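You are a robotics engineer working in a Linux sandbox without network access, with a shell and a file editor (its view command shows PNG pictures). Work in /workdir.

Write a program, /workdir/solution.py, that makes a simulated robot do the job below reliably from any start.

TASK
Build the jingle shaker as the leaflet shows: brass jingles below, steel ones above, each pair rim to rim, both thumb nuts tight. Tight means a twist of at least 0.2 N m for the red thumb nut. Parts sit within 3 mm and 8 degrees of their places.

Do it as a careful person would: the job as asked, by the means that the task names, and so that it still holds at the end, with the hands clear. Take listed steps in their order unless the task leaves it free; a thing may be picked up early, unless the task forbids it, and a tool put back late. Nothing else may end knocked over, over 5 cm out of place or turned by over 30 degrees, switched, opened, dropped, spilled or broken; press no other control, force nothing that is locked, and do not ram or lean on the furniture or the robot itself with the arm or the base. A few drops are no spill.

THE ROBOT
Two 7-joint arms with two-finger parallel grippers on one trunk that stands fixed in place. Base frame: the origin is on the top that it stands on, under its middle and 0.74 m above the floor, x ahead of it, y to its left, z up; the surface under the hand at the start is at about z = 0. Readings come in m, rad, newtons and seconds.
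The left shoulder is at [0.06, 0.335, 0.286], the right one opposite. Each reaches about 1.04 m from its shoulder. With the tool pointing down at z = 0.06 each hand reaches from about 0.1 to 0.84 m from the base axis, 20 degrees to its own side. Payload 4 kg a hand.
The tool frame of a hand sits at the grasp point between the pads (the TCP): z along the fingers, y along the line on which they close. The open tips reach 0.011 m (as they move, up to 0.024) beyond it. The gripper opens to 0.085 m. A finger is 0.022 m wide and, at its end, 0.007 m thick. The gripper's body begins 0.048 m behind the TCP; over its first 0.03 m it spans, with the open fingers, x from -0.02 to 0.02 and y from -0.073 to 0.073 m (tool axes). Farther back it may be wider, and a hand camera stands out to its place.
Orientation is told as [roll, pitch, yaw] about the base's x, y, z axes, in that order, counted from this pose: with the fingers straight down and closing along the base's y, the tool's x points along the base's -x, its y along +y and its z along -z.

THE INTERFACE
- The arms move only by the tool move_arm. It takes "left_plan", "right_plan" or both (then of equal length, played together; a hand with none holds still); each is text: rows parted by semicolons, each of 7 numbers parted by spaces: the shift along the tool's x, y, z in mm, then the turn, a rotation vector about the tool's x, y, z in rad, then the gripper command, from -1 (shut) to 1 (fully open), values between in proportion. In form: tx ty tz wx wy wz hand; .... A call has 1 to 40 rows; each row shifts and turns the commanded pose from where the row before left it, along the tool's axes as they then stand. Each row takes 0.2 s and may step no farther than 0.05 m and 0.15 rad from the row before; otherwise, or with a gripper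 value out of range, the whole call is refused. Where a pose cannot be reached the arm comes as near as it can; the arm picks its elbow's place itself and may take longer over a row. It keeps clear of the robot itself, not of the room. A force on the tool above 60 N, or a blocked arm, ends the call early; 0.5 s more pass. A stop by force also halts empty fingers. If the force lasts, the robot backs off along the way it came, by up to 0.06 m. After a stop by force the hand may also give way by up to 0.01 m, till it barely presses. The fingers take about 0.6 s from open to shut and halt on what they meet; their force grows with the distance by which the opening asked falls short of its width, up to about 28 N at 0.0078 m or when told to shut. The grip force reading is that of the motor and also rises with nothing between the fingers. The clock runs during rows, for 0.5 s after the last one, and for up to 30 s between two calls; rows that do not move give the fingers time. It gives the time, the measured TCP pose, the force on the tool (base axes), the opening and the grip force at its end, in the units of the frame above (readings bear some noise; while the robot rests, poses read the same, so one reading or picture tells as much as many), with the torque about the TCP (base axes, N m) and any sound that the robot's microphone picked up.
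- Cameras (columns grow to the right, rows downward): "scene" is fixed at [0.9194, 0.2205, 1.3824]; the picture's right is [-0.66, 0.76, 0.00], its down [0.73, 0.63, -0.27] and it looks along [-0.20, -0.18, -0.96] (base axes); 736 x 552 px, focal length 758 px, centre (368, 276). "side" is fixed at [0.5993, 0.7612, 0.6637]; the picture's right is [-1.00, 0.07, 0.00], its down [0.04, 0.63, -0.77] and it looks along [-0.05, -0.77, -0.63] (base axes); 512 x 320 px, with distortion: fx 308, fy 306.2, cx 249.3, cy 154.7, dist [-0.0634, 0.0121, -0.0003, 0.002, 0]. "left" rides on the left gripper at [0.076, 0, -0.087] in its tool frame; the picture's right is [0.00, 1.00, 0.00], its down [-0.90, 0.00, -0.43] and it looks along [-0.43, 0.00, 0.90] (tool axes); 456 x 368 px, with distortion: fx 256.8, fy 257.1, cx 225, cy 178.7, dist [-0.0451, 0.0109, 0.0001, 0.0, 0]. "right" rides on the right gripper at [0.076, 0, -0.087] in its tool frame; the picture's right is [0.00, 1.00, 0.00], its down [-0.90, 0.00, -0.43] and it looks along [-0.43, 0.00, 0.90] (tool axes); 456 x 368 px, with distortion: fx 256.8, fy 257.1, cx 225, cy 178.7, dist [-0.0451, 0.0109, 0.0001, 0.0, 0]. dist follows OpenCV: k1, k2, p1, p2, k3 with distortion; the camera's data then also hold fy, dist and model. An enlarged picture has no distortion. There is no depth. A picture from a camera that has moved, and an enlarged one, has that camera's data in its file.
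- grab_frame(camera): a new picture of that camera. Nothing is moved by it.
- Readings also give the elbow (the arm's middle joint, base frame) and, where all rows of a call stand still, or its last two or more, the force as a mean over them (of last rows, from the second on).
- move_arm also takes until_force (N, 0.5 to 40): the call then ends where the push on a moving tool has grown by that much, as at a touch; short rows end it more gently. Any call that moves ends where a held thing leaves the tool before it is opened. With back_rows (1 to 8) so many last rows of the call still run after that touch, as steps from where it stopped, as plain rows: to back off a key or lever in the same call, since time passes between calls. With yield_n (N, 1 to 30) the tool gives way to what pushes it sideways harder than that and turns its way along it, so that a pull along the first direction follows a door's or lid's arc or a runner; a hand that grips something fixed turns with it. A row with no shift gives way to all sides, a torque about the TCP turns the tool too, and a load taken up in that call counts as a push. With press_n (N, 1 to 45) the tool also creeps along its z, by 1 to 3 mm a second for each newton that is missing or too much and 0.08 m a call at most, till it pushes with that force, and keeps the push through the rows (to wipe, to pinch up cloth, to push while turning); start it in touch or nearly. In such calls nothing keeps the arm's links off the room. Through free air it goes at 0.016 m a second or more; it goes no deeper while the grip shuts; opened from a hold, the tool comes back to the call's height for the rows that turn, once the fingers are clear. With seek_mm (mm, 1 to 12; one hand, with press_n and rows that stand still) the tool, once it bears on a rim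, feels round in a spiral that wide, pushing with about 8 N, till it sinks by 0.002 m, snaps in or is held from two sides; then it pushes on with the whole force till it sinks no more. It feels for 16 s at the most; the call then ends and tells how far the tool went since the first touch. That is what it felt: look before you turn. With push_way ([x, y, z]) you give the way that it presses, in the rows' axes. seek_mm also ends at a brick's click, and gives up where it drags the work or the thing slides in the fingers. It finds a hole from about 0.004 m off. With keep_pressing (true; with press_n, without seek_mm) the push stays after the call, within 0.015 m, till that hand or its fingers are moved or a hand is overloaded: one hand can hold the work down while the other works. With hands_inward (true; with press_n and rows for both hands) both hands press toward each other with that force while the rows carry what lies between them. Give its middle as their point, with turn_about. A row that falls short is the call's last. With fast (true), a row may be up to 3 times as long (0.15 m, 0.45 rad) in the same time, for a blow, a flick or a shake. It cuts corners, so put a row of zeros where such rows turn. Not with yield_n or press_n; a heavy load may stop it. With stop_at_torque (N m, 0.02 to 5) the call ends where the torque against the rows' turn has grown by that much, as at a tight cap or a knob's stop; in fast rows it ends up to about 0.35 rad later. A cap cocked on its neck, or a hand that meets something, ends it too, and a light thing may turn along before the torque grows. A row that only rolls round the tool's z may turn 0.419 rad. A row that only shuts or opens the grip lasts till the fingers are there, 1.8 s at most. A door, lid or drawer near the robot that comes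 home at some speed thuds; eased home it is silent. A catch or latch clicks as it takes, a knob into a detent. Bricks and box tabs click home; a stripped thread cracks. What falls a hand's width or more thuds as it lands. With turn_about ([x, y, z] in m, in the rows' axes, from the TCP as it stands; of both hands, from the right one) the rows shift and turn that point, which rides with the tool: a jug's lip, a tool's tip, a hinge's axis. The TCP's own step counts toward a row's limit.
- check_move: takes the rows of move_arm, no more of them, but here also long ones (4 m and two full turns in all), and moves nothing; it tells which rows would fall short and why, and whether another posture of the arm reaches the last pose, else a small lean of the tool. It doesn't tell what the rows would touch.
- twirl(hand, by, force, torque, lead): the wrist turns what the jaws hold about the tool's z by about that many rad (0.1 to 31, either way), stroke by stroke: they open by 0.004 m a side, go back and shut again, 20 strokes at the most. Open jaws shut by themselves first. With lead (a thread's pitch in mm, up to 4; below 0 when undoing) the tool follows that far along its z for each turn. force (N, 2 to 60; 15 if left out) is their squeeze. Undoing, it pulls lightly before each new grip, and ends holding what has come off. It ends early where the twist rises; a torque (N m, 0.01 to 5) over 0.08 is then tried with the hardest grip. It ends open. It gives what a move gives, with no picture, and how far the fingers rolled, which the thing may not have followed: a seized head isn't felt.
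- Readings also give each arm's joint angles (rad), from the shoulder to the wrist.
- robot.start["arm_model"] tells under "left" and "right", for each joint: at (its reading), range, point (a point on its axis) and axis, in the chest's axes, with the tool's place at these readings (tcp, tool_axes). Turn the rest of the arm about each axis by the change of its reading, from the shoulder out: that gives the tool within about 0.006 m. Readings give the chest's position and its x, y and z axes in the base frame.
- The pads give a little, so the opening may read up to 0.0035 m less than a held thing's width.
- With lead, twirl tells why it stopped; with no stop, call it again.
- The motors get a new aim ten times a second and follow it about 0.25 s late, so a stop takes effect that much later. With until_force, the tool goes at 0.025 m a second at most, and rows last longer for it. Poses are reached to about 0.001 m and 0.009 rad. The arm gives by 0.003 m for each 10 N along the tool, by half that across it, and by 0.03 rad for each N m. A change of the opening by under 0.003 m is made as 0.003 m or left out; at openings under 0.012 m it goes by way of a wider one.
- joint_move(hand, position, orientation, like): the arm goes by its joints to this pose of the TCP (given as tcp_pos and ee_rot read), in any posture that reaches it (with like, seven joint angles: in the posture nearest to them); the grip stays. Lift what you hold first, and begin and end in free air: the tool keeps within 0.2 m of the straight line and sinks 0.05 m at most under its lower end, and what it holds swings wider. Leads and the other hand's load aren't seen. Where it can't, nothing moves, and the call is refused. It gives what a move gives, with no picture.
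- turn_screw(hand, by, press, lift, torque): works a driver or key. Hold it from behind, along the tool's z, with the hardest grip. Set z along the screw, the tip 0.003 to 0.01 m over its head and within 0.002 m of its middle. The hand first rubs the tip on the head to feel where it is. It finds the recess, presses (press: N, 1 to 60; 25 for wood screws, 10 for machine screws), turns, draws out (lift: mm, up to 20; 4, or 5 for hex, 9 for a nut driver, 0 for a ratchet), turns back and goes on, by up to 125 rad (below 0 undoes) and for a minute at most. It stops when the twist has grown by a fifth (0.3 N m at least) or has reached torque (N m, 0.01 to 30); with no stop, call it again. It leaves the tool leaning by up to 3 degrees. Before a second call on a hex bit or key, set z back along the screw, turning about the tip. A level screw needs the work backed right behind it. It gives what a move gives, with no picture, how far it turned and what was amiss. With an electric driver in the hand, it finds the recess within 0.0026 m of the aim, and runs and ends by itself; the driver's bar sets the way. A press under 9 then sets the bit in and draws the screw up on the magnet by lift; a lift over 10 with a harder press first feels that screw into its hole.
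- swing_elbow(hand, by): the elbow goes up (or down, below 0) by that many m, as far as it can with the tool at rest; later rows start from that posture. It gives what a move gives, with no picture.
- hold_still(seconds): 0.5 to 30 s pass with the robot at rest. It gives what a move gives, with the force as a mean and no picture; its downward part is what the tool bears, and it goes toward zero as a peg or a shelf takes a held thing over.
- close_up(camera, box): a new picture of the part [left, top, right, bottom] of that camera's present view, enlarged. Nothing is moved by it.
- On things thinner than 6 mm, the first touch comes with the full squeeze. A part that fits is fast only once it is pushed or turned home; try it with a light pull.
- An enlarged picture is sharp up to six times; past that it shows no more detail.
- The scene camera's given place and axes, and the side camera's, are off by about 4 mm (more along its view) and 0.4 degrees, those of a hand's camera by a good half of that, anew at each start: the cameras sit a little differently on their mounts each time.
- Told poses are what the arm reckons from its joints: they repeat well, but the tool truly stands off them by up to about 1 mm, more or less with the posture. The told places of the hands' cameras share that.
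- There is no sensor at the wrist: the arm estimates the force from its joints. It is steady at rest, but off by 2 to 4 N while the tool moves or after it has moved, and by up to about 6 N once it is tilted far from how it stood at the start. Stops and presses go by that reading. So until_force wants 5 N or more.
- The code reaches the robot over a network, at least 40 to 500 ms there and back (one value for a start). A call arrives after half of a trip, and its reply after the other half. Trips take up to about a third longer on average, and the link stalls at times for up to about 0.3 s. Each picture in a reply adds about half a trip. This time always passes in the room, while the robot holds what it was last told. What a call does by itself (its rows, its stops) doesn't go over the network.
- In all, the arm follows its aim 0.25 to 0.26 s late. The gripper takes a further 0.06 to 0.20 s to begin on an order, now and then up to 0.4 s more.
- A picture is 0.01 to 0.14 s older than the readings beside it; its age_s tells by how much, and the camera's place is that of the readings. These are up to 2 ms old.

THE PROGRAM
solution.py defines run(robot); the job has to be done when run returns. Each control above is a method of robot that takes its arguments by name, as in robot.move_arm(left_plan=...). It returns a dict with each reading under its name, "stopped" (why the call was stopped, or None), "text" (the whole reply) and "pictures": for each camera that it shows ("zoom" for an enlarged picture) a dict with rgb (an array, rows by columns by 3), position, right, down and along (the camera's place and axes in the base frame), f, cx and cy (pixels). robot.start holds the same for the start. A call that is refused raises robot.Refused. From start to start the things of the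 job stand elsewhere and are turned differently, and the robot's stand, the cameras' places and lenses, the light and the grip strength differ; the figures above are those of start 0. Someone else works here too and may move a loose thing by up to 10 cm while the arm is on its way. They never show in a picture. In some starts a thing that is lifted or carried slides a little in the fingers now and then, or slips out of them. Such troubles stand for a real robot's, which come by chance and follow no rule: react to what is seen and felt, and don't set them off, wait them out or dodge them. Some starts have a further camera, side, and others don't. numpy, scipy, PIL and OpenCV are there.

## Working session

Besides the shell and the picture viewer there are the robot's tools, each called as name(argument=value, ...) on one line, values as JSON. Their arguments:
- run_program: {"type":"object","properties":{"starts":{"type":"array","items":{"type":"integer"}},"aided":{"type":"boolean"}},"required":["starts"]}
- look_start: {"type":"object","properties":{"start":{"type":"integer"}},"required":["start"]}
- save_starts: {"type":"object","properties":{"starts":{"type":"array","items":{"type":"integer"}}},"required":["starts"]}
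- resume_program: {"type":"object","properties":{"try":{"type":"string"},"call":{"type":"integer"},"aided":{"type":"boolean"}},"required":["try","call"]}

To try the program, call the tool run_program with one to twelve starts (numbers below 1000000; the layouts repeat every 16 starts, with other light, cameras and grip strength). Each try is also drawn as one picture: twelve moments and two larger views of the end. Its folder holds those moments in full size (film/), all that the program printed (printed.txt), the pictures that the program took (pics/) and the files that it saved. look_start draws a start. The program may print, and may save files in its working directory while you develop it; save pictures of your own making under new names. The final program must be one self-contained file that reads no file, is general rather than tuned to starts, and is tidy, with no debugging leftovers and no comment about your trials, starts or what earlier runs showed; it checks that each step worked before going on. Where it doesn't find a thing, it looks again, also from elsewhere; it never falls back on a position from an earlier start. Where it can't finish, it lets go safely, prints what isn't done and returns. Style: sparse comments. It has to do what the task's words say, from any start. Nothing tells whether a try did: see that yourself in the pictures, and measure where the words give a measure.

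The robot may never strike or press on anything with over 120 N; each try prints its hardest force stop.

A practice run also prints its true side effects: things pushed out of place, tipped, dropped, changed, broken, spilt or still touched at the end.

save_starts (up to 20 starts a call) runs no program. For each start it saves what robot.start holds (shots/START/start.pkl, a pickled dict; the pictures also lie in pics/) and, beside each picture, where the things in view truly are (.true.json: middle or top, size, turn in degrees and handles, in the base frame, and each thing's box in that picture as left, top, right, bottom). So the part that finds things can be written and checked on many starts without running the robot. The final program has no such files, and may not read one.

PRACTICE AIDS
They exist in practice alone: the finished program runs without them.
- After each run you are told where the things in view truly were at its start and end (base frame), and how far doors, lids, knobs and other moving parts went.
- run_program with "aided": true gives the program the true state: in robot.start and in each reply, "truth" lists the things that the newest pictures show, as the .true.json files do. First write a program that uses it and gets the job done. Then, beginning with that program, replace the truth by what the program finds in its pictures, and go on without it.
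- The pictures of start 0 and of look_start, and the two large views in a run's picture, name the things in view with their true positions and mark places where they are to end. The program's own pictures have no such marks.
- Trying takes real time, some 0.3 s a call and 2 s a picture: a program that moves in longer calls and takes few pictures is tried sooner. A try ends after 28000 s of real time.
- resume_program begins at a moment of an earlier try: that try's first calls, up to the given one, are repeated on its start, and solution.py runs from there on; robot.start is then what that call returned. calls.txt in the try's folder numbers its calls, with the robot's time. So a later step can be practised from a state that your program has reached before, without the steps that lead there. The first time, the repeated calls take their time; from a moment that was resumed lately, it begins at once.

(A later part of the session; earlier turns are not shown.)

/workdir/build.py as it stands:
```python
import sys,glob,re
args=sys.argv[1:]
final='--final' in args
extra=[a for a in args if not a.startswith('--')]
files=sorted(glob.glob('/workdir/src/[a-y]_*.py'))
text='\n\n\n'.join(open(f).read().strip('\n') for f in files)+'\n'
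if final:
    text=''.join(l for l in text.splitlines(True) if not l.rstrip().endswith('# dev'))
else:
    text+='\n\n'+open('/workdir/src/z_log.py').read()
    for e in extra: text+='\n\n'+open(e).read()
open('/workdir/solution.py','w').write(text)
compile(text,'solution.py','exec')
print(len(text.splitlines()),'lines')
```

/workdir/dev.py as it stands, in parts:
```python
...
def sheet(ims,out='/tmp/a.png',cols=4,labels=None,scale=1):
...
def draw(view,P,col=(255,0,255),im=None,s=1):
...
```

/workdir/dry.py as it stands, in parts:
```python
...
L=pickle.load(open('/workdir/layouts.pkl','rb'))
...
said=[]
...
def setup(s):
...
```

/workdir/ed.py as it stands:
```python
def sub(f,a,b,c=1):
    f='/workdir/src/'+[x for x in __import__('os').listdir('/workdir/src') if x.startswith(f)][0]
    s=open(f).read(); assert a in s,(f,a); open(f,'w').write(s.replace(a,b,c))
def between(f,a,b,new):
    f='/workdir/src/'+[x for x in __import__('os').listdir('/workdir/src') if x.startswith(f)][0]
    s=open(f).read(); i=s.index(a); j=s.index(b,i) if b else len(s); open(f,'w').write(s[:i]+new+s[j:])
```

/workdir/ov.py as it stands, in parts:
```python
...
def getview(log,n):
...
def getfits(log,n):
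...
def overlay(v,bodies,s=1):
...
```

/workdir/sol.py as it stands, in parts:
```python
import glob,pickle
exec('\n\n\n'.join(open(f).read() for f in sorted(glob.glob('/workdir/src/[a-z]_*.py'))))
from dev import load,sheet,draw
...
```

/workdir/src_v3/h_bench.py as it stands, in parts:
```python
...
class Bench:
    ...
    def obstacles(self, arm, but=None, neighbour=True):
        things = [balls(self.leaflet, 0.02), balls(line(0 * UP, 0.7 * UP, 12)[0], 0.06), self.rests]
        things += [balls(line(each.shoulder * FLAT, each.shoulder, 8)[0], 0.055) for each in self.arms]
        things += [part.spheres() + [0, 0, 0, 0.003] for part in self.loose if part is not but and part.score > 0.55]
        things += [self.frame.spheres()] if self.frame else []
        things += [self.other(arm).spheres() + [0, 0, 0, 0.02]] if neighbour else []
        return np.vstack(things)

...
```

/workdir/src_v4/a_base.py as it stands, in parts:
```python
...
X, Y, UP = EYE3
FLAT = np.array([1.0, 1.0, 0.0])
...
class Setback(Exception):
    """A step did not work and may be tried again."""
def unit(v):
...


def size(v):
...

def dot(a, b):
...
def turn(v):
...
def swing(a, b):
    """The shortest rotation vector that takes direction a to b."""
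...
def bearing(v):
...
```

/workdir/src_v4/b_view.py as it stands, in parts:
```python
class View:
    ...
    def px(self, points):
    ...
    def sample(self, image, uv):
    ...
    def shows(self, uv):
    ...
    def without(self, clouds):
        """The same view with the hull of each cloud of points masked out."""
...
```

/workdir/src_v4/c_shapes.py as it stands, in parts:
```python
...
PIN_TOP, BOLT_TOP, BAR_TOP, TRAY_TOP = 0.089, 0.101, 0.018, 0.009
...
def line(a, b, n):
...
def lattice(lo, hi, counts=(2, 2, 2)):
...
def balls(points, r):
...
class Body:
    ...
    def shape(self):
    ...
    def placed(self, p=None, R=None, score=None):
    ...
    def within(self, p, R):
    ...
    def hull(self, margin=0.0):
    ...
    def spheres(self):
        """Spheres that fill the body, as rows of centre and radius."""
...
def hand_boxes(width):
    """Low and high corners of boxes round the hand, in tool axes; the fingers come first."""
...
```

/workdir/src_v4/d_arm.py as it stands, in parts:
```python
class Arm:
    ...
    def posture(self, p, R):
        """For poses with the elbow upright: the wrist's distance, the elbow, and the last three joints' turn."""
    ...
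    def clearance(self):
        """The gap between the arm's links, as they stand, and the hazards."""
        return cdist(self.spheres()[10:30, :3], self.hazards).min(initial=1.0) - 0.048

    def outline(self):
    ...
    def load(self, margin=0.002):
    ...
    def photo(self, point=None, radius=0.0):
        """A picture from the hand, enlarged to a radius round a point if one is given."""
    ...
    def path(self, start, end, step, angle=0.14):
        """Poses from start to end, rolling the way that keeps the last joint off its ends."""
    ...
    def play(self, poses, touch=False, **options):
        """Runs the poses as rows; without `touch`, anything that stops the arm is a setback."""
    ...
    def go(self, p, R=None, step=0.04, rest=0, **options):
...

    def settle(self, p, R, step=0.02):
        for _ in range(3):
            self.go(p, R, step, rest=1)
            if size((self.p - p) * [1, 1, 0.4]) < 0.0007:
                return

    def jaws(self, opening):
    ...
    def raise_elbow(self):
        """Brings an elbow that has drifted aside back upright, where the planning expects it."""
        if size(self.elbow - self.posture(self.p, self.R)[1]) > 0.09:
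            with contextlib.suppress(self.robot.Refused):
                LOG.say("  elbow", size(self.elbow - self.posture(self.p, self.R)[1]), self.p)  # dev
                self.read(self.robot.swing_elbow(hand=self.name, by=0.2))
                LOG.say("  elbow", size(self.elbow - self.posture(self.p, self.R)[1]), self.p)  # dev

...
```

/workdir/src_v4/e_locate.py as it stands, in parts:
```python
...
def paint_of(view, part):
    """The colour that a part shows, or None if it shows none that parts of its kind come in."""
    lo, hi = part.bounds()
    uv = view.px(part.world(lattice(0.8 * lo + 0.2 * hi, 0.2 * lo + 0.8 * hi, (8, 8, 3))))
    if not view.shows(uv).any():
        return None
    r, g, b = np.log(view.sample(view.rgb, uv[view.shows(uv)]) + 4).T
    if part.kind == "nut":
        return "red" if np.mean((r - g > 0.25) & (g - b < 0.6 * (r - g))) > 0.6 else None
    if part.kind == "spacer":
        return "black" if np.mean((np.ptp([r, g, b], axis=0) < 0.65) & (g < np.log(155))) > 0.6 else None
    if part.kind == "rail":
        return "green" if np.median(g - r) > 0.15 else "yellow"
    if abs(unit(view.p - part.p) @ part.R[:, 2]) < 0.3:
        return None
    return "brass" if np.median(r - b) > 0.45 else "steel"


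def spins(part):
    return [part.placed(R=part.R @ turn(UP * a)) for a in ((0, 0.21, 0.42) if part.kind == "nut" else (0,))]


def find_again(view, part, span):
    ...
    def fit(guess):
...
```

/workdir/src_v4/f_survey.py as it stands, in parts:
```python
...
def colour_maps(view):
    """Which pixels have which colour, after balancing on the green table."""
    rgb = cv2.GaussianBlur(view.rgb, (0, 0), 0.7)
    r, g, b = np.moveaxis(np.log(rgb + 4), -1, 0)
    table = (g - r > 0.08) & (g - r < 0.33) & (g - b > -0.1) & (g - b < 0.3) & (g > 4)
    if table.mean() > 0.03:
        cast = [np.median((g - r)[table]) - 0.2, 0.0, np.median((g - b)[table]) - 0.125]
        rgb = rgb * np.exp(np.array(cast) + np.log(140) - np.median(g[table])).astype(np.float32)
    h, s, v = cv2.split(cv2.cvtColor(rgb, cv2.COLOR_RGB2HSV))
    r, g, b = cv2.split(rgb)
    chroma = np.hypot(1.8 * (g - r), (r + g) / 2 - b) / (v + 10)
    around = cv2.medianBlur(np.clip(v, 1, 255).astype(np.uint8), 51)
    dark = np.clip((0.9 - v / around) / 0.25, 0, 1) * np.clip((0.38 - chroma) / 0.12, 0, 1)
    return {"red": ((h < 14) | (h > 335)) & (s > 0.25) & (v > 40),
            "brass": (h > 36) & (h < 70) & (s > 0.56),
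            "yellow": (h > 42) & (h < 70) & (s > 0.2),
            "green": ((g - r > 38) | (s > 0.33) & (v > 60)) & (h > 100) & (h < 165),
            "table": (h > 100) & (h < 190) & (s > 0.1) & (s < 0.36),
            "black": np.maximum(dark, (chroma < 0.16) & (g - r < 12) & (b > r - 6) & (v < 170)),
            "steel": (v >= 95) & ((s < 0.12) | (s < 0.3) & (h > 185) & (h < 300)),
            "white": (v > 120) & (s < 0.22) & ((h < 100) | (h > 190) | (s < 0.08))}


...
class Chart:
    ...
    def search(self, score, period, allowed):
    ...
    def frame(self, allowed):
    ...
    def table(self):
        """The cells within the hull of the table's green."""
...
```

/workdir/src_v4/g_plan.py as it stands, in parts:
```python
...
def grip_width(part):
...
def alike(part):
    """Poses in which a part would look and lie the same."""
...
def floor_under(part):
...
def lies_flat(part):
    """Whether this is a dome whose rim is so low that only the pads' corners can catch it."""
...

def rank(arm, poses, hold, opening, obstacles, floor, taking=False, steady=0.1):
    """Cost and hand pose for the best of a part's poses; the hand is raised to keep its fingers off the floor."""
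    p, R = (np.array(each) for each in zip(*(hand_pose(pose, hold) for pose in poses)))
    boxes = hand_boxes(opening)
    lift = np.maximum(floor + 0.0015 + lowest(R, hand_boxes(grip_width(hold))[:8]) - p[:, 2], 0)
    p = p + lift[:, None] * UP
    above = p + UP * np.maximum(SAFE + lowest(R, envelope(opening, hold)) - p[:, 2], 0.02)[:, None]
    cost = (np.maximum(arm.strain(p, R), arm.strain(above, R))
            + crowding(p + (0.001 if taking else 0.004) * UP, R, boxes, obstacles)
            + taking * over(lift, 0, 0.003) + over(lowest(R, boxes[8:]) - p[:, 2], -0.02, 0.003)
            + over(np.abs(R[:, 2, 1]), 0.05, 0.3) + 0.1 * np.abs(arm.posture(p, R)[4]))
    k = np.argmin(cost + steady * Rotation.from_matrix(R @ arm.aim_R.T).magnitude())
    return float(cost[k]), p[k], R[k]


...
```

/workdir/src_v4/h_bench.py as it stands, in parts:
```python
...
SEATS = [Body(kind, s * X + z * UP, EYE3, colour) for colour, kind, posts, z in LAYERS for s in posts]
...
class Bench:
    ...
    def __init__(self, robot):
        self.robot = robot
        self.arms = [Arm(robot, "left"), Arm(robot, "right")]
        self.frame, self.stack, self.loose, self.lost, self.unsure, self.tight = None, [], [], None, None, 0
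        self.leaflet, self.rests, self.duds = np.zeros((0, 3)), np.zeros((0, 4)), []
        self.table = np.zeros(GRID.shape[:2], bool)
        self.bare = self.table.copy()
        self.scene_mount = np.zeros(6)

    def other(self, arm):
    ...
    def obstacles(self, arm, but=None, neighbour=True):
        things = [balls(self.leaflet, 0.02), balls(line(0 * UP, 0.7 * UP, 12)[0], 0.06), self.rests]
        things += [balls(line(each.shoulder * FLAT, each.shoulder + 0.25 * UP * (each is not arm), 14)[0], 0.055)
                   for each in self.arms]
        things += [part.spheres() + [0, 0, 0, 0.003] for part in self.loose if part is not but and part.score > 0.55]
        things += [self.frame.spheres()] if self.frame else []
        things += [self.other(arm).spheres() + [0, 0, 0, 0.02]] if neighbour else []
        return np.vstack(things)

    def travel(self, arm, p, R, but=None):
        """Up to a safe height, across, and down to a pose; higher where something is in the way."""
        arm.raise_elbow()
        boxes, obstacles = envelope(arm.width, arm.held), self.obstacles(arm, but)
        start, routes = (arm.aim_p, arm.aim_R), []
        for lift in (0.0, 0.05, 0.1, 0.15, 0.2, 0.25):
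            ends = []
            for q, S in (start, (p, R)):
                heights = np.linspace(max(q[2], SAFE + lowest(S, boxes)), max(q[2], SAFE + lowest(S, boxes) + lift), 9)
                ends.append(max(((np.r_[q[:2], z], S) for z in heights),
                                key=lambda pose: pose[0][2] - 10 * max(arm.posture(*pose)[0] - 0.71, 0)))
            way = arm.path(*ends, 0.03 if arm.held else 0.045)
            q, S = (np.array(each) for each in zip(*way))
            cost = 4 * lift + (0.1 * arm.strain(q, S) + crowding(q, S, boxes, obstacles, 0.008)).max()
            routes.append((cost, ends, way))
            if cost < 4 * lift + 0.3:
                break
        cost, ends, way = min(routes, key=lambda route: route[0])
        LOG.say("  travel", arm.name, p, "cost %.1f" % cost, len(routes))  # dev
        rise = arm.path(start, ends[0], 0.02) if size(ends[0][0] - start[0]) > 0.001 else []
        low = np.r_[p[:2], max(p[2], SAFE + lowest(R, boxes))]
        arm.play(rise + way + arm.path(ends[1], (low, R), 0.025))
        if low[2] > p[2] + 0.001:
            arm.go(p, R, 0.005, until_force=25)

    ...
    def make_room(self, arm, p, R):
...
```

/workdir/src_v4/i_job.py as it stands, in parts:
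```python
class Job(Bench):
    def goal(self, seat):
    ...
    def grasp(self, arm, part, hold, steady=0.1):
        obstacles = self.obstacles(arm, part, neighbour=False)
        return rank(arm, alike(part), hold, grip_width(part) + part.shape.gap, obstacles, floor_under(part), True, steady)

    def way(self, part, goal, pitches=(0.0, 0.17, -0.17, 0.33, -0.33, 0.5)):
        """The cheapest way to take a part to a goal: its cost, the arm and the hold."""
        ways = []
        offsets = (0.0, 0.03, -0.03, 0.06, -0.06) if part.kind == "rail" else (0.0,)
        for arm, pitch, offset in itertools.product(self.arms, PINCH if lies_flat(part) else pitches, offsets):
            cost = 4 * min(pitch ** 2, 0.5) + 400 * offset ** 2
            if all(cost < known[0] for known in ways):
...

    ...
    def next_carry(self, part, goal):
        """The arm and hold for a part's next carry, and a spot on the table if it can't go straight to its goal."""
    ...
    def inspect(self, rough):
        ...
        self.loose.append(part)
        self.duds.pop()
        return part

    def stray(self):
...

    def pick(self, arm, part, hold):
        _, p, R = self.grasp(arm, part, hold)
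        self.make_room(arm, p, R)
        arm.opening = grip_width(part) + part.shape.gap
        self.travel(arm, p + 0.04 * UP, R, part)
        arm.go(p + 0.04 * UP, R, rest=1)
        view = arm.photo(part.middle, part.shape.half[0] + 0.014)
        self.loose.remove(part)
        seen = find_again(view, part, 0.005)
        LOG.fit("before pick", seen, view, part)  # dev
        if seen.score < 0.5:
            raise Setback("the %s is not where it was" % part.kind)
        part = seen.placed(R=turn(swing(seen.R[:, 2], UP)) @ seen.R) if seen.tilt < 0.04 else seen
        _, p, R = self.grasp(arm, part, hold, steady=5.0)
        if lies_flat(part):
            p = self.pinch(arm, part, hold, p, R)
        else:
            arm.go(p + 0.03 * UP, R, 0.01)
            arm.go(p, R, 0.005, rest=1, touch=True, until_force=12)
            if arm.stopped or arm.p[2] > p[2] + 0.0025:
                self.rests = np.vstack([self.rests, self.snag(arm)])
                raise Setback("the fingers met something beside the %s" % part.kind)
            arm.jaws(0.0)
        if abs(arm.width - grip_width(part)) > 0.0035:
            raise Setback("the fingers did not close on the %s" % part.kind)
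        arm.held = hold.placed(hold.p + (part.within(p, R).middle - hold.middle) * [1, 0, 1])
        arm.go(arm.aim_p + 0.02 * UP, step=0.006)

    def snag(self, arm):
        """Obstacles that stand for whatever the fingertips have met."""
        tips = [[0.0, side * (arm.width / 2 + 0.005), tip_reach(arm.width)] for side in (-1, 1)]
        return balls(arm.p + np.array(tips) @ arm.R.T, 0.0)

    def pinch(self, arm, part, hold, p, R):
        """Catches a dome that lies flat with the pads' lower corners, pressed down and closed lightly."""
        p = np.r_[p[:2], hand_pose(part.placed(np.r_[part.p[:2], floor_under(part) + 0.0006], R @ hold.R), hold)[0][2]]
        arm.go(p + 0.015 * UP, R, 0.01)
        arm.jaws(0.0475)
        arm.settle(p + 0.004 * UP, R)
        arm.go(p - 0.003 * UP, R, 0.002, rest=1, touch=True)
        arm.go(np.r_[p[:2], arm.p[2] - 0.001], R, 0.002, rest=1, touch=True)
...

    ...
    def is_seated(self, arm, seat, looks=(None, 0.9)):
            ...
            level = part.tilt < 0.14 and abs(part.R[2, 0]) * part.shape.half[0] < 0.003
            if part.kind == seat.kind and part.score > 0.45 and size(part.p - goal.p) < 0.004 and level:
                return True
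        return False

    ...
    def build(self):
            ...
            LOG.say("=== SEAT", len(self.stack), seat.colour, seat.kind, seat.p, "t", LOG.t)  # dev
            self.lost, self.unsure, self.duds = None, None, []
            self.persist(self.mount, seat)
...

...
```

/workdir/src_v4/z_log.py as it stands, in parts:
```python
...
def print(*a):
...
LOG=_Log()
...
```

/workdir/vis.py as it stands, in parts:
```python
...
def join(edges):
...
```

View /tmp/a.png

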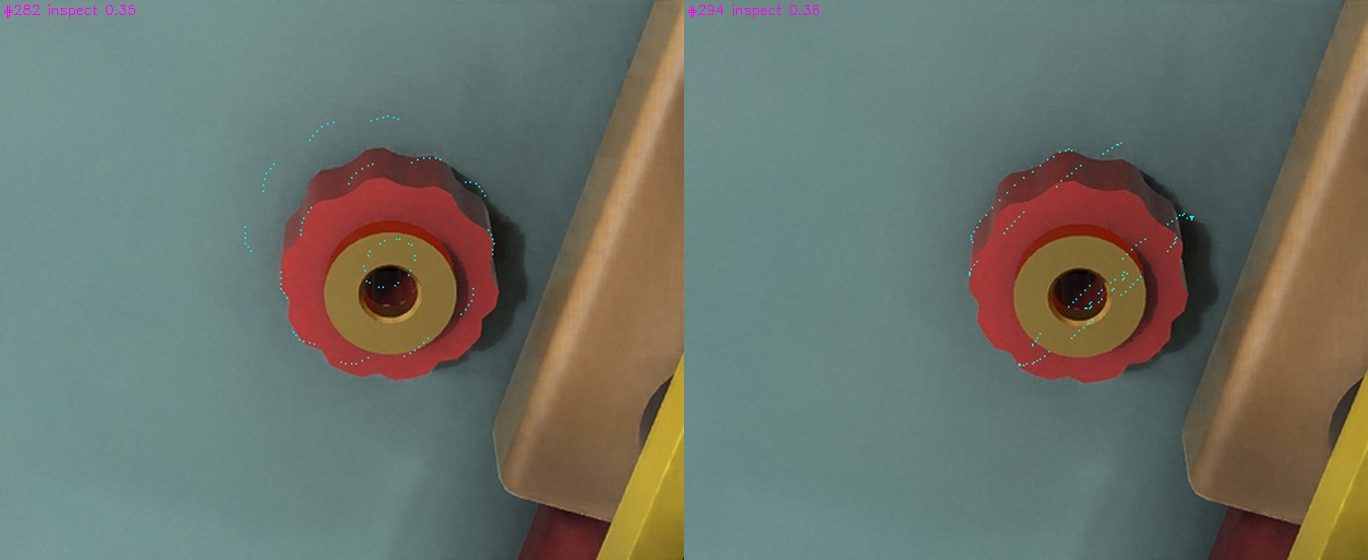

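```bash
cd /workdir && cat > /tmp/e.py <<'E'
import sys; sys.path.insert(0,'/workdir')
from ed import *
sub('d_','''        """The gap between the arm's links, as they stand, and the hazards."""
        return cdist(self.spheres()[10:30, :3], self.hazards).min(initial=1.0) - 0.048
''','''        """The gap from the arm's links, as they stand, to the hazards and to the unknown room at the robot's side."""
        gap = cdist(self.spheres()[10:30, :3], self.hazards).min(initial=1.0) - 0.048
        return min(gap, 0.48 - self.side * self.elbow[1])
''')
sub('d_','''    def settle(self''','''    def glide(self, poses):
        """Goes a long way in stretches, keeping the elbow upright."""
        for stretch in np.array_split(np.arange(len(poses)), (len(poses) + 6) // 7):
            self.play([poses[k] for k in stretch])
            self.raise_elbow()

    def settle(self''')
sub('d_','self.R)[1]) > 0.09:','self.R)[1]) > 0.07:')
sub('h_','arm.play(rise + way +','arm.glide(rise + way +')
sub('h_','''        things += [balls(line(each.shoulder * FLAT, each.shoulder + 0.25 * UP * (each is not arm), 14)[0], 0.055)
                   for each in self.arms]
''','''        things += [balls(line(each.shoulder * FLAT, each.shoulder, 8)[0], 0.055) for each in self.arms]
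        things += [balls(self.other(arm).shoulder + line(-0.1 * UP, 0.25 * UP, 10)[0], 0.07), self.ledges]
''')
sub('h_','''        self.leaflet, self.rests, self.duds = np.zeros((0, 3)), np.zeros((0, 4)), []
''','''        self.leaflet, self.rests, self.ledges = np.zeros((0, 3)), np.zeros((0, 4)), np.zeros((0, 4))
        self.duds, self.shunned = [], []
''')
sub('e_','''        return "red" if np.mean((r - g > 0.25) & (g - b < 0.6 * (r - g))) > 0.6 else None
''','''        underside = (view.p - part.p) @ part.R[:, 2] < 0
        return "red" if np.mean((r - g > 0.25) & (g - b < 0.6 * (r - g))) > (0.25 if underside else 0.6) else None
''')
sub('e_','''def spins(part):''','''def ledges(view, part):
    """Obstacles for the tray, where its wood shows round a part that touches the table."""
    points = part.middle * FLAT + lattice([-0.05, -0.05, TRAY_TOP], [0.05, 0.05, TRAY_TOP], (26, 26, 1))
    uv = view.px(points)
    r, g, _ = view.sample(view.rgb, uv).T
    wood = view.without([part.hull(0.002)]).shows(uv) & (r > 1.1 * g) & (floor_under(part) == 0)
    return balls(points[wood] - 0.002 * UP, 0.0)


def spins(part):''')
sub('f_','''"red": ((h < 14) | (h > 335)) & (s > 0.25) & (v > 40),''','''"red": ndimage.binary_fill_holes(((h < 14) | (h > 335)) & (s > 0.25) & (v > 40)),''')
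sub('g_','''def rank(arm, poses, hold, opening, obstacles, floor, taking=False, steady=0.1):''','''def likeness(p, R, q, S):
    """How nearly hand poses put the fingers where another pose does."""
    return np.exp(-dot(p - q, p - q) / 0.02 ** 2 - (1 - np.abs(R[..., 1] @ S[:, 1])) / 0.15 - (1 - R[..., 2] @ S[:, 2]) / 0.04)


def rank(arm, poses, hold, opening, obstacles, floor, taking=False, steady=0.1, shunned=()):''')
sub('g_','''+ 0.1 * np.abs(arm.posture(p, R)[4]))
    k =''','''+ 0.1 * np.abs(arm.posture(p, R)[4])
            + 4 * sum(likeness(p, R, *pose) for pose in shunned))
    k =''')
sub('i_','''        obstacles = self.obstacles(arm, part, neighbour=False)
        return rank(arm, alike(part), hold, grip_width(part) + part.shape.gap, obstacles, floor_under(part), True, steady)
''','''        obstacles, opening = self.obstacles(arm, part, neighbour=False), grip_width(part) + part.shape.gap
        return rank(arm, alike(part), hold, opening, obstacles, floor_under(part), True, steady, self.shunned)
''')
sub('i_','''        offsets = (0.0, 0.03, -0.03, 0.06, -0.06) if part.kind == "rail" else (0.0,)
''','''        offsets = {"rail": (0.0, 0.03, -0.03, 0.06, -0.06), "dome": (0.0, 0.006, -0.006)}.get(part.kind, (0.0,))
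''')
sub('i_','400 * offset ** 2','6 * (offset / part.shape.half[0]) ** 2')
sub('i_','''        self.duds.pop()
''','''        self.duds.pop()
        self.ledges = ledges(view, part)
''')
between('i_','    def pick(self','    def pinch(self','''    def pick(self, arm, part, hold):
        """Takes a part up; a grasp that fails is shunned in later tries."""
        pose = self.grasp(arm, part, hold)[1:]
        try:
            part = self.hover(arm, part, *pose)
            self.take(arm, part, hold)
        except Setback:
            self.shunned.append(pose)
            raise
        if part.kind in ("cup", "dome") and part.hull()[:, 2].min() > 0.016 and not part.perch:
            peg = part.p * FLAT + line(TRAY_TOP * UP, 0.023 * UP, 2)[0]
            self.rests = np.vstack([self.rests, balls(peg, 0.006)])

    def hover(self, arm, part, p, R):
        """Brings the open hand over a part and gives the part's pose as seen from there."""
        self.make_room(arm, p, R)
        arm.opening = grip_width(part) + part.shape.gap
        self.travel(arm, p + 0.04 * UP, R, part)
        arm.go(p + 0.04 * UP, R, rest=1)
        view = arm.photo(part.middle, part.shape.half[0] + 0.014)
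        self.loose.remove(part)
        seen = find_again(view, part, 0.005)
        LOG.fit("before pick", seen, view, part)  # dev
        if seen.score < 0.5:
            raise Setback("the %s is not where it was" % part.kind)
        return seen.placed(R=turn(swing(seen.R[:, 2], UP)) @ seen.R) if seen.tilt < 0.04 else seen

    def take(self, arm, part, hold):
        _, p, R = self.grasp(arm, part, hold, steady=5.0)
        if lies_flat(part):
            p = self.pinch(arm, part, hold, p, R)
        else:
            arm.go(p + 0.03 * UP, R, 0.01)
            arm.go(p, R, 0.005, rest=1, touch=True, until_force=12)
            if arm.stopped or arm.p[2] > p[2] + 0.0025:
                raise Setback("the fingers met something beside the %s" % part.kind)
            arm.jaws(0.0)
        if abs(arm.width - grip_width(part)) > 0.0035:
            raise Setback("the fingers did not close on the %s" % part.kind)
        arm.held = hold.placed(hold.p + (part.within(p, R).middle - hold.middle) * [1, 0, 1])
        arm.go(arm.aim_p + 0.02 * UP, step=0.006)

''')
sub('i_','self.lost, self.unsure, self.duds = None, None, []','self.lost, self.unsure, self.duds, self.shunned = None, None, [], []')
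sub('i_','''            if part.kind == seat.kind and part.score > 0.45 and size(part.p - goal.p) < 0.004 and level:
''','''            near = size(part.p - goal.p) < 0.006 and size(np.cross(part.p - goal.p, unit(goal.p - view.p))) < 0.003
            if part.kind == seat.kind and part.score > 0.45 and near and level:
''')
E
python /tmp/e.py && python build.py && cat sol.py; grep -h "FIT seat" runs/02[12]_*/log.txt runs/021_*/printed.txt | python -c "
import sys,re,numpy as np
R={}
for l in sys.stdin:
    m=re.search(r'#\S+ (\S+) \S+ score (\S+) \[.*\] d \[(.*)\] tilt (\S+)',l); d=np.array(m[3].split(),float)
    R.setdefault(m[1],[]).append([float(m[2]),np.hypot(*d[:2]),d[2],float(m[4])])
for k,v in R.items():
    v=np.array(v); print(k,len(v)); print(np.round(np.percentile(v,[0,2,10,50,90,98,100],axis=0).T,2))
"
```

```text
1811 lines
import glob,pickle
exec('\n\n\n'.join(open(f).read() for f in sorted(glob.glob('/workdir/src/[a-z]_*.py'))))
from dev import load,sheet,draw
FIX={k:np.array(v)/1e3 for k,v in dict(left=[0.13,-2.43,-0.98,0.37,-3.13,4.28],right=[3.1,0.34,1.03,3.06,-0.56,2.0]).items()}
del print
cup 123
[[ 0.76  0.78  0.81  0.85  0.89  0.9   0.91]
 [ 0.1   0.14  0.32  0.73  1.22  1.37  1.57]
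 [-0.5  -0.4  -0.2   0.2   0.5   0.66  0.9 ]
 [ 0.    0.2   0.3   0.6   0.8   0.9   1.1 ]]
dome 128
[[0.63 0.64 0.67 0.73 0.79 0.82 0.86]
 [0.14 0.19 0.32 0.78 1.62 2.2  2.52]
 [0.9  1.1  1.4  1.7  2.93 4.54 5.6 ]
 [0.   0.05 0.1  0.4  1.73 2.75 3.4 ]]
spacer 76
[[ 0.8   0.8   0.82  0.85  0.87  0.88  0.89]
 [ 0.    0.12  0.22  0.5   0.9   1.07  1.55]
 [-1.9  -1.3  -1.1  -0.65 -0.3  -0.2  -0.1 ]
 [ 0.    0.    0.    0.1   0.2   0.25  0.3 ]]
rail 38
[[ 0.36  0.49  0.78  0.84  0.91  0.94  0.95]
 [ 0.1   0.13  0.38  0.6   1.54  3.6   5.87]
 [-2.4  -1.14 -0.23  0.7   2.43  3.26  4.3 ]
 [ 0.2   0.2   0.3   1.    3.93 10.25 19.2 ]]
nut 29
[[ 0.88  0.89  0.92  0.94  0.97  0.97  0.98]
 [ 0.14  0.14  0.2   0.32  0.59  0.76  0.92]
 [-1.4  -1.34 -1.22 -0.8  -0.38 -0.26 -0.2 ]
 [ 0.1   0.1   0.18  0.4   0.62  0.74  0.8 ]]
```

```bash
cd /workdir && cat > /tmp/e.py <<'E'
import sys; sys.path.insert(0,'/workdir')
from ed import *
sub('i_','''near = size(part.p - goal.p) < 0.006 and size(np.cross(part.p - goal.p, unit(goal.p - view.p))) < 0.003''','''near = size(part.p - goal.p) < (0.007 if seat.kind == "dome" else 0.004)''')
E
python /tmp/e.py; cat > replay.py <<'E'
# planner on logged inspect views of parts that touch the table, with and without ledges
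import sys,glob,re,os; sys.path.insert(0,'/workdir')
from ov import *
import dry
def job(name,n):
    run,s=name.split('.'); d='/workdir/runs/%03d_start%s'%(int(run),s)
    J=dry.setup(int(s)%16); seat=0
    for l in open(d+('/log.txt' if os.path.exists(d+'/log.txt') else '/printed.txt')):
        if l.startswith('=== SEAT'): seat=int(l.split()[2])
        if 'inspect #%d '%n in l: break
    st=pickle.load(open(sorted(glob.glob(d+'/state_%02d_*'%seat))[0],'rb'))
    J.stack+=SEATS[:seat]; J.frame=J.frame.placed(*st['frame']); J.rests=st['rests'][:28]
    J.loose=[b for b in J.loose if b.kind=='rail' and b.colour not in [x.colour for x in J.stack]]
    return J,SEATS[seat]
if __name__=='__main__':
  ims=[];lab=[]
  for name in sys.argv[2:]:
    log=load(name); last=None
    for e in log:
        if e.get('fit')!='inspect' or e['score']<0.55 or e['kind'] not in sys.argv[1]: continue
        part=getfits(log,e['n'])[0]
        if floor_under(part)>0 or (last is not None and size(last-part.p)<0.004): continue
        last=part.p
        v=getview(log,e['n']); L=ledges(v,part)
        if not len(L) or np.linalg.norm((L[:,:3]-part.middle)*FLAT,axis=1).min()>part.shape.half[0]+0.015: continue
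        J,seat=job(name,e['n']); out=[]
        if seat.kind!=part.kind or part.tilt>2.1: continue
        J.loose.append(part)
        for J.ledges in (np.zeros((0,4)),L):
            dry.said.clear()
            try:
                arm,hold,spot=J.next_carry(part,J.goal(seat)); c,p,R=J.grasp(arm,part,hold)
                out.append('%s pitch %.2f x %.0f grasp %.1f %s yaw %.0f z %.0f'%(arm.name[0],np.pi-hold.tilt,1000*hold.p[0],c,'relay' if spot else 'direct',np.degrees(bearing(R[:,1])),p[2]*1000)+' '+str([round(float(a[1]),1) for a in dry.said]))
            except Setback: out.append('FAIL'+str([round(float(a[1]),1) for a in dry.said]))
        print(name,e['n'],part.kind,'tilt %.0f'%np.degrees(part.tilt),' | '.join(out),flush=True)
        s=456/v.w; im=draw(v,L[:,:3]+0.002*UP,(0,0,255),overlay(v,[part],s),s)
        for lo,hi in hand_boxes(grip_width(part)+part.shape.gap)[[0,4]]:
            lo=lo.copy(); lo[2]=hi[2]; im=draw(v,p+lattice(lo,hi,(20,8,1))@R.T,(255,255,255),im,s)
        ims.append(im); lab.append('%s #%d'%(name,e['n']))
  sheet(ims,cols=5,labels=lab,scale=0.8)
E
time python replay.py nut,spacer,cup,dome 22.44 22.17 22.34 22.38 22.0 22.20 22.8 22.5 21.14
```

```text
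22.44 130 spacer tilt 0 l pitch 0.33 x 2 grasp 0.0 direct yaw -105 z 38 [0.5] | l pitch 0.33 x 2 grasp 0.0 direct yaw -105 z 38 [0.5]
22.44 158 nut tilt 45 r pitch 0.33 x 1 grasp 1.1 direct yaw 77 z 31 [2.1] | r pitch 0.33 x 1 grasp 1.1 direct yaw 77 z 31 [2.1]
22.17 142 spacer tilt 90 l pitch 1.57 x 10 grasp 0.0 relay yaw -82 z 28 [156.2, 2.5] | l pitch 1.57 x 10 grasp 0.3 relay yaw -82 z 28 [159.3, 2.8]
22.17 162 nut tilt 17 l pitch 0.33 x 1 grasp 0.0 direct yaw -121 z 31 [0.5] | l pitch 0.33 x 1 grasp 0.0 direct yaw -121 z 31 [0.5]
22.34 145 spacer tilt 90 l pitch 1.57 x 10 grasp 0.0 relay yaw -83 z 27 [192.4, 2.5] | l pitch 1.57 x 10 grasp 0.0 relay yaw -83 z 27 [192.4, 2.5]
22.34 172 nut tilt 44 r pitch 0.17 x 1 grasp 0.7 direct yaw 83 z 31 [0.8] | r pitch 0.17 x 1 grasp 0.7 direct yaw 83 z 31 [0.8]
22.38 72 spacer tilt 0 l pitch 3.14 x 0 grasp 0.0 direct yaw -105 z 38 [0.1] | l pitch 3.14 x 0 grasp 0.0 direct yaw -105 z 38 [0.1]
22.38 159 nut tilt 45 l pitch 1.00 x 3 grasp 0.0 relay yaw -93 z 32 [267.3, 5.7] | l pitch 1.00 x 3 grasp 0.3 relay yaw -83 z 31 [267.3, 5.9]
22.0 90 dome tilt 16 r pitch 0.17 x 0 grasp 0.2 direct yaw -148 z 25 [0.4] | l pitch 0.17 x 0 grasp 1.2 direct yaw -148 z 26 [1.3]
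22.0 100 dome tilt 15 r pitch 3.14 x 0 grasp 0.3 direct yaw 1 z 25 [0.3] | r pitch 0.17 x -6 grasp 0.6 direct yaw -150 z 28 [1.2]
22.0 103 dome tilt 13 r pitch 0.17 x 0 grasp 0.2 direct yaw 1 z 24 [0.4] | r pitch 0.17 x -6 grasp 0.5 direct yaw -150 z 27 [1.1]
22.8 68 spacer tilt 90 l pitch 1.57 x 10 grasp 0.1 relay yaw -174 z 29 [179.1, 2.1] | l pitch 1.57 x 10 grasp 0.1 relay yaw -174 z 29 [179.1, 2.1]
21.14 143 spacer tilt 90 l pitch 1.57 x 10 grasp 0.0 relay yaw -88 z 29 [157.3, 2.5] | l pitch 1.57 x 10 grasp 0.0 relay yaw -88 z 29 [161.7, 2.5]
real	1m32.049s
user	1m31.340s
sys	0m0.221s
```

View /tmp/a.png

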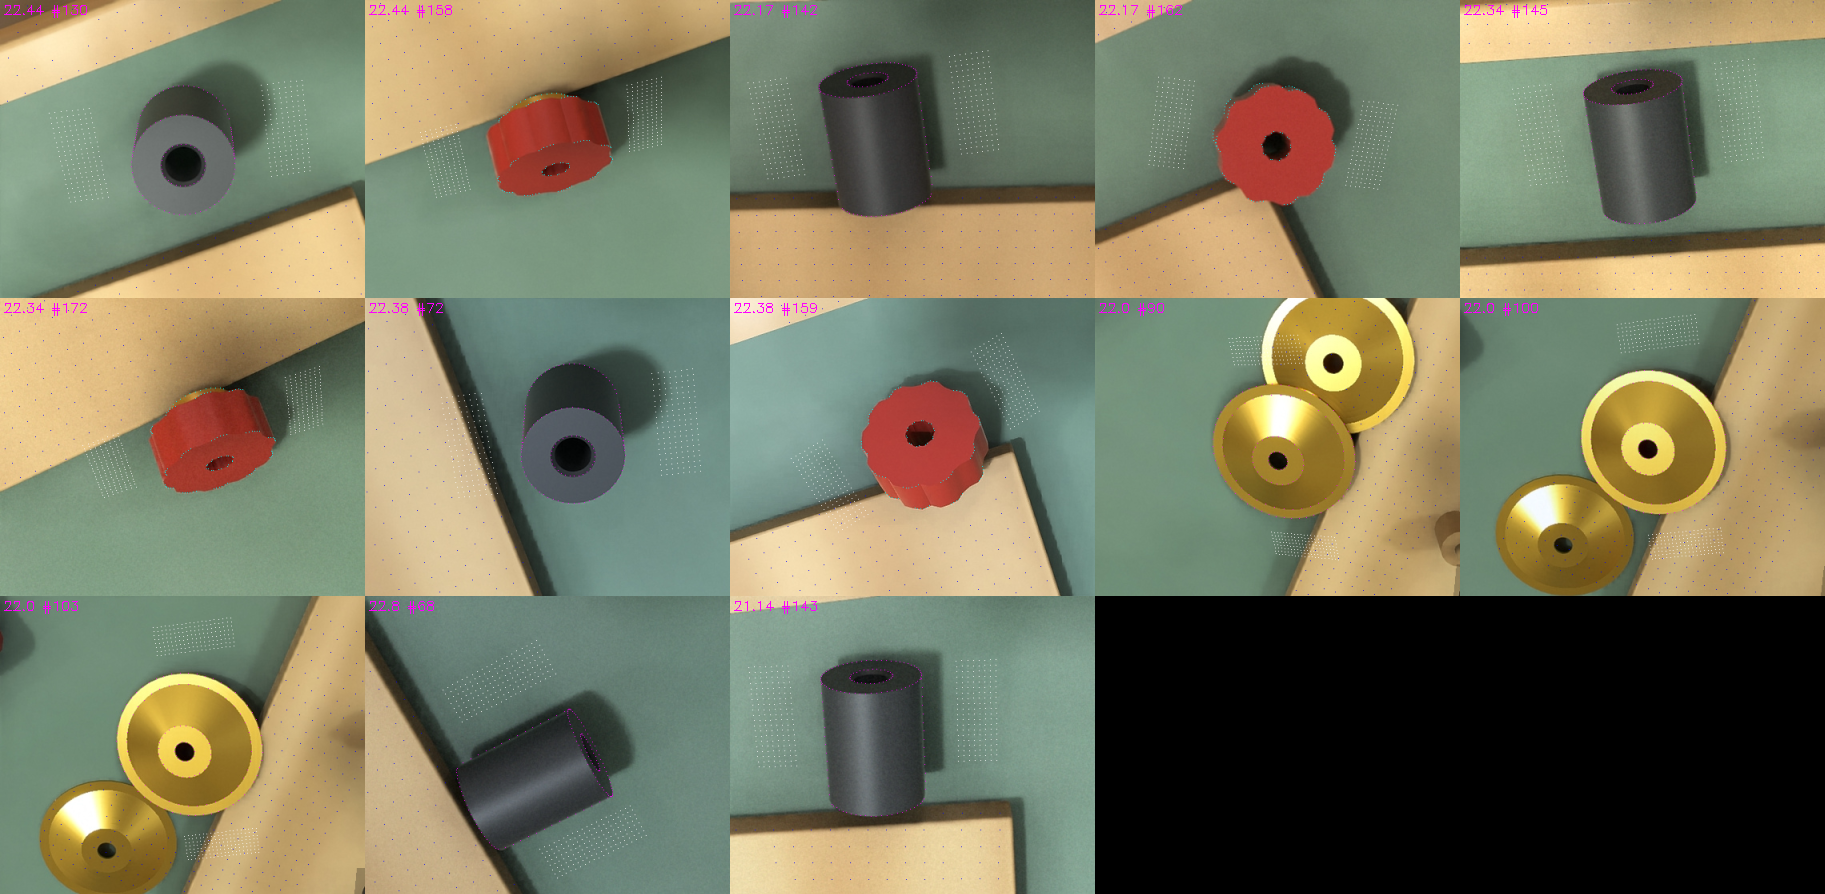

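```bash
cd /workdir && grep -n "^loose" runs/022_start44/log.txt | cut -c1-900 | tail -2; python - <<'E'
import sys; sys.path.insert(0,'/workdir')
from ed import *
sub('e_','balls(points[wood] - 0.002 * UP, 0.0)','balls(points[wood] + 0.0015 * UP, 0.0)')
E
sed -i 's/L\[:,:3\]+0.002\*UP/L[:,:3]-0.0015*UP/' replay.py; python replay.py nut,spacer,cup,dome 22.44 22.17 22.34 22.38 22.0 22.8
```

```text
10:loose yellow 0.99 (0.525 0.297); green 0.97 (0.528 0.365); brass 0.77 (0.635 -0.418); brass 0.74 (0.563 -0.418); brass 0.72 (0.633 -0.343); brass 0.69 (0.558 -0.343); brass 0.63 (0.628 -0.265); brass 0.62 (0.553 -0.268); steel 0.83 (0.483 -0.425); steel 0.79 (0.475 -0.275); steel 0.75 (0.405 -0.275); steel 0.75 (0.480 -0.350); steel 0.73 (0.413 -0.425); steel 0.72 (0.408 -0.350); black 0.95 (0.640 0.080); black 0.93 (0.583 0.065); black 0.88 (0.598 0.250); black 0.81 (0.705 0.185); black 0.54 (0.370 0.242); black 0.52 (0.625 -0.210); black 0.49 (0.578 -0.210); black 0.47 (0.070 0.267); black 0.44 (0.240 -0.248); black 0.43 (0.598 -0.210); red 0.83 (0.498 0.217); red 0.69 (0.370 0.265);
42:loose yellow 0.99 (0.520 0.302); green 0.97 (0.520 0.372); brass 0.77 (0.630 -0.420); brass 0.75 (0.555 -0.418); brass 0.73 (0.625 -0.343); brass 0.69 (0.550 -0.345); brass 0.64 (0.623 -0.265); brass 0.63 (0.548 -0.268); steel 0.83 (0.478 -0.428); steel 0.80 (0.468 -0.275); steel 0.76 (0.395 -0.275); steel 0.75 (0.480 -0.350); steel 0.74 (0.405 -0.428); steel 0.73 (0.400 -0.350); black 0.95 (0.635 0.082); black 0.93 (0.583 0.065); black 0.88 (0.590 0.255); black 0.81 (0.700 0.187); black 0.56 (0.363 0.245); black 0.53 (0.620 -0.213); black 0.53 (0.573 -0.213); black 0.43 (0.060 0.272); black 0.42 (0.225 -0.253); black 0.43 (0.598 -0.210); red 0.83 (0.498 0.217); red 0.69 (0.360 0.267);
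22.44 130 spacer tilt 0 l pitch 0.33 x 2 grasp 0.0 direct yaw -105 z 38 [0.5] | l pitch 0.33 x 2 grasp 0.0 direct yaw -105 z 38 [0.5]
22.44 158 nut tilt 45 r pitch 0.33 x 1 grasp 1.1 direct yaw 77 z 31 [2.1] | r pitch 0.33 x 1 grasp 1.1 direct yaw 77 z 31 [2.1]
22.17 142 spacer tilt 90 l pitch 1.57 x 10 grasp 0.0 relay yaw -82 z 28 [156.2, 2.5] | l pitch 1.57 x 10 grasp 0.3 relay yaw -82 z 28 [167.6, 2.8]
22.17 162 nut tilt 17 l pitch 0.33 x 1 grasp 0.0 direct yaw -121 z 31 [0.5] | l pitch 0.33 x 1 grasp 0.0 direct yaw -121 z 31 [0.5]
22.34 145 spacer tilt 90 l pitch 1.57 x 10 grasp 0.0 relay yaw -83 z 27 [192.4, 2.5] | l pitch 1.57 x 10 grasp 0.0 relay yaw -83 z 27 [192.4, 2.5]
22.34 172 nut tilt 44 r pitch 0.17 x 1 grasp 0.7 direct yaw 83 z 31 [0.8] | r pitch 0.17 x 1 grasp 0.7 direct yaw 83 z 31 [0.8]
22.38 72 spacer tilt 0 l pitch 3.14 x 0 grasp 0.0 direct yaw -105 z 38 [0.1] | l pitch 3.14 x 0 grasp 0.0 direct yaw -105 z 38 [0.1]
22.38 159 nut tilt 45 l pitch 1.00 x 3 grasp 0.0 relay yaw -93 z 32 [267.3, 5.7] | l pitch 1.00 x 3 grasp 0.7 relay yaw -104 z 31 [268.6, 6.4]
22.0 90 dome tilt 16 r pitch 0.17 x 0 grasp 0.2 direct yaw -148 z 25 [0.4] | r pitch 0.17 x 6 grasp 1.1 direct yaw 3 z 28 [1.8]
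22.0 100 dome tilt 15 r pitch 3.14 x 0 grasp 0.3 direct yaw 1 z 25 [0.3] | r pitch 0.17 x -6 grasp 1.5 direct yaw -150 z 28 [2.1]
22.0 103 dome tilt 13 r pitch 0.17 x 0 grasp 0.2 direct yaw 1 z 24 [0.4] | r pitch 0.17 x -6 grasp 1.4 direct yaw -135 z 28 [2.0]
22.8 68 spacer tilt 90 l pitch 1.57 x 10 grasp 0.1 relay yaw -174 z 29 [179.1, 2.1] | l pitch 1.57 x 10 grasp 0.1 relay yaw -174 z 29 [179.1, 2.1]
```

```bash
cd /workdir && sed -n "1022,1046p" runs/022_start5/log.txt | sed -e 's/ e \[.* w / w /' | cut -c1-200; grep -n "met something at the handle" runs/022_start27/log.txt | head -1 | cut -d: -f1 | xargs -I{} sh -c 'sed -n "$(({}-14)),{}p" runs/022_start27/log.txt' | sed -e 's/Tz.* w / w /' | cut -c1-220
```

```text
    l 1413.2 [0.5329 0.0635 0.1473] w 0.056 0.0 q [ 0.7  0.7  0.4  1.4 -0.3  1.1  0.1] ed 57 gap 48  
  FIT inspect #219 spacer black score 0.91 [507.3  77.5  10. ] d [ 1.   1.5 -0.3] tilt 89.8 
way 248.9404 left [0.0048 0.     0.0092] 2.6416
relay 12.0003 0.0361 right [0.0084 0.     0.0126] 2.1416 [0.5825 0.015  0.026 ] [0. 0. 1.]
  travel left [0.47 0.42 0.39] cost 0.0 1
    l 1421.6 [0.4701 0.42   0.3899] w 0.0556 0.0 q [ 0.3  0.3  0.7  1.3 -0.2  1.6  0.2] ed 55 gap 65  
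  travel right [0.5076 0.0773 0.0677] cost 0.0 1
    r 1427.4 [0.5065 0.0777 0.1421] w 0.0341 0.0 q [1.1 0.8 0.1 1.3 0.6 1.1 1.3] ed 15 gap 82  
    r 1431.0 [0.507  0.077  0.0672] w 0.0341 0.1 q [1.1 0.9 0.1 1.4 0.6 0.9 1.2] ed 19 gap 71  
    r 1432.0 [0.5071 0.0771 0.0677] w 0.0341 0.1 q [1.1 0.9 0.1 1.4 0.6 0.9 1.2] ed 19 gap 71  
  FIT before pick #220 spacer black score 0.87 [507.8  77.2   9.9] d [ 0.5 -0.3 -0. ] tilt 90.0 
    r 1433.1 [0.5081 0.0774 0.0574] w 0.0341 0.1 q [1.1 1.  0.1 1.4 0.6 0.9 1.2] ed 20 gap 69  
    r 1435.1 [0.5077 0.0769 0.0271] w 0.0341 0.0 q [1.1 1.  0.1 1.4 0.6 0.9 1.2] ed 22 gap 63  
    r 1436.7 [0.5077 0.0769 0.0273] w 0.0196 23.1 q [1.1 1.  0.1 1.4 0.6 0.9 1.2] ed 22 gap 63  
    r 1438.0 [0.5073 0.0767 0.0476] w 0.0196 22.3 q [1.1 1.  0.1 1.4 0.6 0.9 1.2] ed 20 gap 68  
  travel right [0.5723 0.0295 0.0557] cost 0.3 1
    r 1446.0 [0.5717 0.0303 0.1522] w 0.0196 22.3 q [ 1.3  1.3  1.   0.8  0.   1.5 -1.7] ed 128 gap 10  
    r 1450.6 [0.5717 0.0315 0.0605] w 0.0196 23.0 q [ 1.3  1.5  1.   0.8 -0.1  1.4 -1.8] ed 129 gap -9  {'the right upper arm leant on something, up to 37 N': '', 'hardest press of base, trunk or arm 
    r 1451.6 [0.5728 0.0301 0.0586] w 0.0196 22.9 q [ 1.3  1.5  1.   0.8 -0.1  1.4 -1.8] ed 129 gap -9  {'the right upper arm leant on something, up to 37 N': '', 'hardest press of base, trunk or arm 
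  FIT hold #221 spacer black score 0.86 [582.6  16.3  58.5] d [-0.5  0.6 -0.3] tilt 0.1 
    r 1452.9 [0.574  0.0296 0.0406] w 0.0196 22.9 q [ 1.3  1.5  1.   0.8 -0.1  1.4 -1.8] ed 129 gap -13  {'the right upper arm leant on something, up to 53 N': '', 'hardest press of base, trunk or arm
    r 1454.2 [0.5745 0.0329 0.0415] w 0.0196 22.9 q [ 1.3  1.5  1.   0.8 -0.1  1.4 -1.9] ed 128 gap -13 stopped in row 4 (right hand): the arm was blocked (upper arm on something outside); the c {'the
    r 1455.6 [0.5744 0.0333 0.0415] w 0.0289 0.0 q [ 1.3  1.5  1.   0.8 -0.1  1.4 -1.9] ed 128 gap -13  {'the right upper arm leant on something, up to 48 N': '', 'hardest press of base, trunk or arm 
    r 1458.0 [0.5738 0.033  0.1347] w 0.0289 0.1 q [ 1.3  1.3  1.   0.8 -0.   1.4 -1.8] ed 129 gap 7  {'the right upper arm leant on something, up to 48 N': '', 'hardest press of base, trunk or arm so
  elbow 0.1288 [0.5738 0.033  0.1347]
stances [(5.0, 'left', 'handle'), (5.6, 'left', 'handle'), (9.0, 'left', 'nut')]
  travel left [ 0.5363 -0.0827  0.1977] cost 0.0 1
    l 1230.3 [ 0.5359 -0.0832  0.1982] e [-0.4 -0.5  0.5] [-4 -1 -3] F [ 1.  -0.2  0.3]  w 0.0557 0.0 q [ 0.7  0.9 -0.1  0.9  0.1  1.4  0. ] ed 17 gap 104  
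    l 1231.4 [ 0.5359 -0.0832  0.1982] e [-0.4 -0.5  0.5] [-5 -2 -3] F [ 0.9 -0.1  0.1]  w 0.0557 0.1 q [ 0.7  0.9 -0.1  0.9  0.1  1.4  0. ] ed 17 gap 104  
  FIT sight_frame #182 frame None score 0.91 [510.3 -56.2  -0. ] d [ 0.2  0.4 -0. ] tilt 0.0 yaw -7.40
stances [(5.0, 'left', 'handle'), (5.6, 'left', 'handle'), (8.8, 'left', 'nut')]
  travel left [0.47 0.42 0.39] cost 0.0 1
    l 1235.3 [0.4715 0.4206 0.39  ] e [1.5 0.6 0. ] [-2  0 -4] F [ 0.8  0.3 -0.1]  w 0.0557 0.0 q [-0.1  0.3  0.2  1.3 -0.1  1.6  0.1] ed 15 gap 143  
  travel right [ 0.6903 -0.0796  0.0568] cost 0.1 1
    r 1238.6 [ 0.6905 -0.0798  0.1401] e [ 0.2 -0.2 -1.4] [0 1 4] F [-0.9 -2.1  0.3]  w 0.0543 0.0 q [ 0.4  0.9  0.1  1.   0.1  1.1 -0.6] ed 5 gap 30  
    r 1242.7 [ 0.6906 -0.0802  0.0552] e [ 0.3 -0.6 -1.6] [ 2 -1  4] F [-0.4  1.2  3. ]  w 0.0543 0.1 q [ 0.4  1.   0.1  1.1  0.1  0.9 -0.6] ed 6 gap 26  
    r 1243.8 [ 0.6903 -0.0802  0.0569] e [-0.  -0.6  0.1] [ 2 -1  4] F [-0.1  0.6  1.9]  w 0.0543 0.1 q [ 0.4  1.   0.1  1.1  0.1  0.9 -0.6] ed 6 gap 26  
    r 1244.9 [ 0.6901 -0.0802  0.0442] e [-0.2 -0.6 -0.6] [2 1 4] F [ 0.2 -0.4  1.4]  w 0.0543 0.1 q [ 0.4  1.   0.1  1.1  0.1  0.9 -0.6] ed 6 gap 25  
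    r 1246.8 [ 0.6904 -0.0797  0.0334] e [ 0.1 -0.1  6.6] [5 6 0] F [-4.4  0.7 12. ]  w 0.0543 0.1 q [ 0.4  1.   0.1  1.1  0.1  0.8 -0.6] ed 6 gap 24  
Setback: the fingers met something at the handle
```

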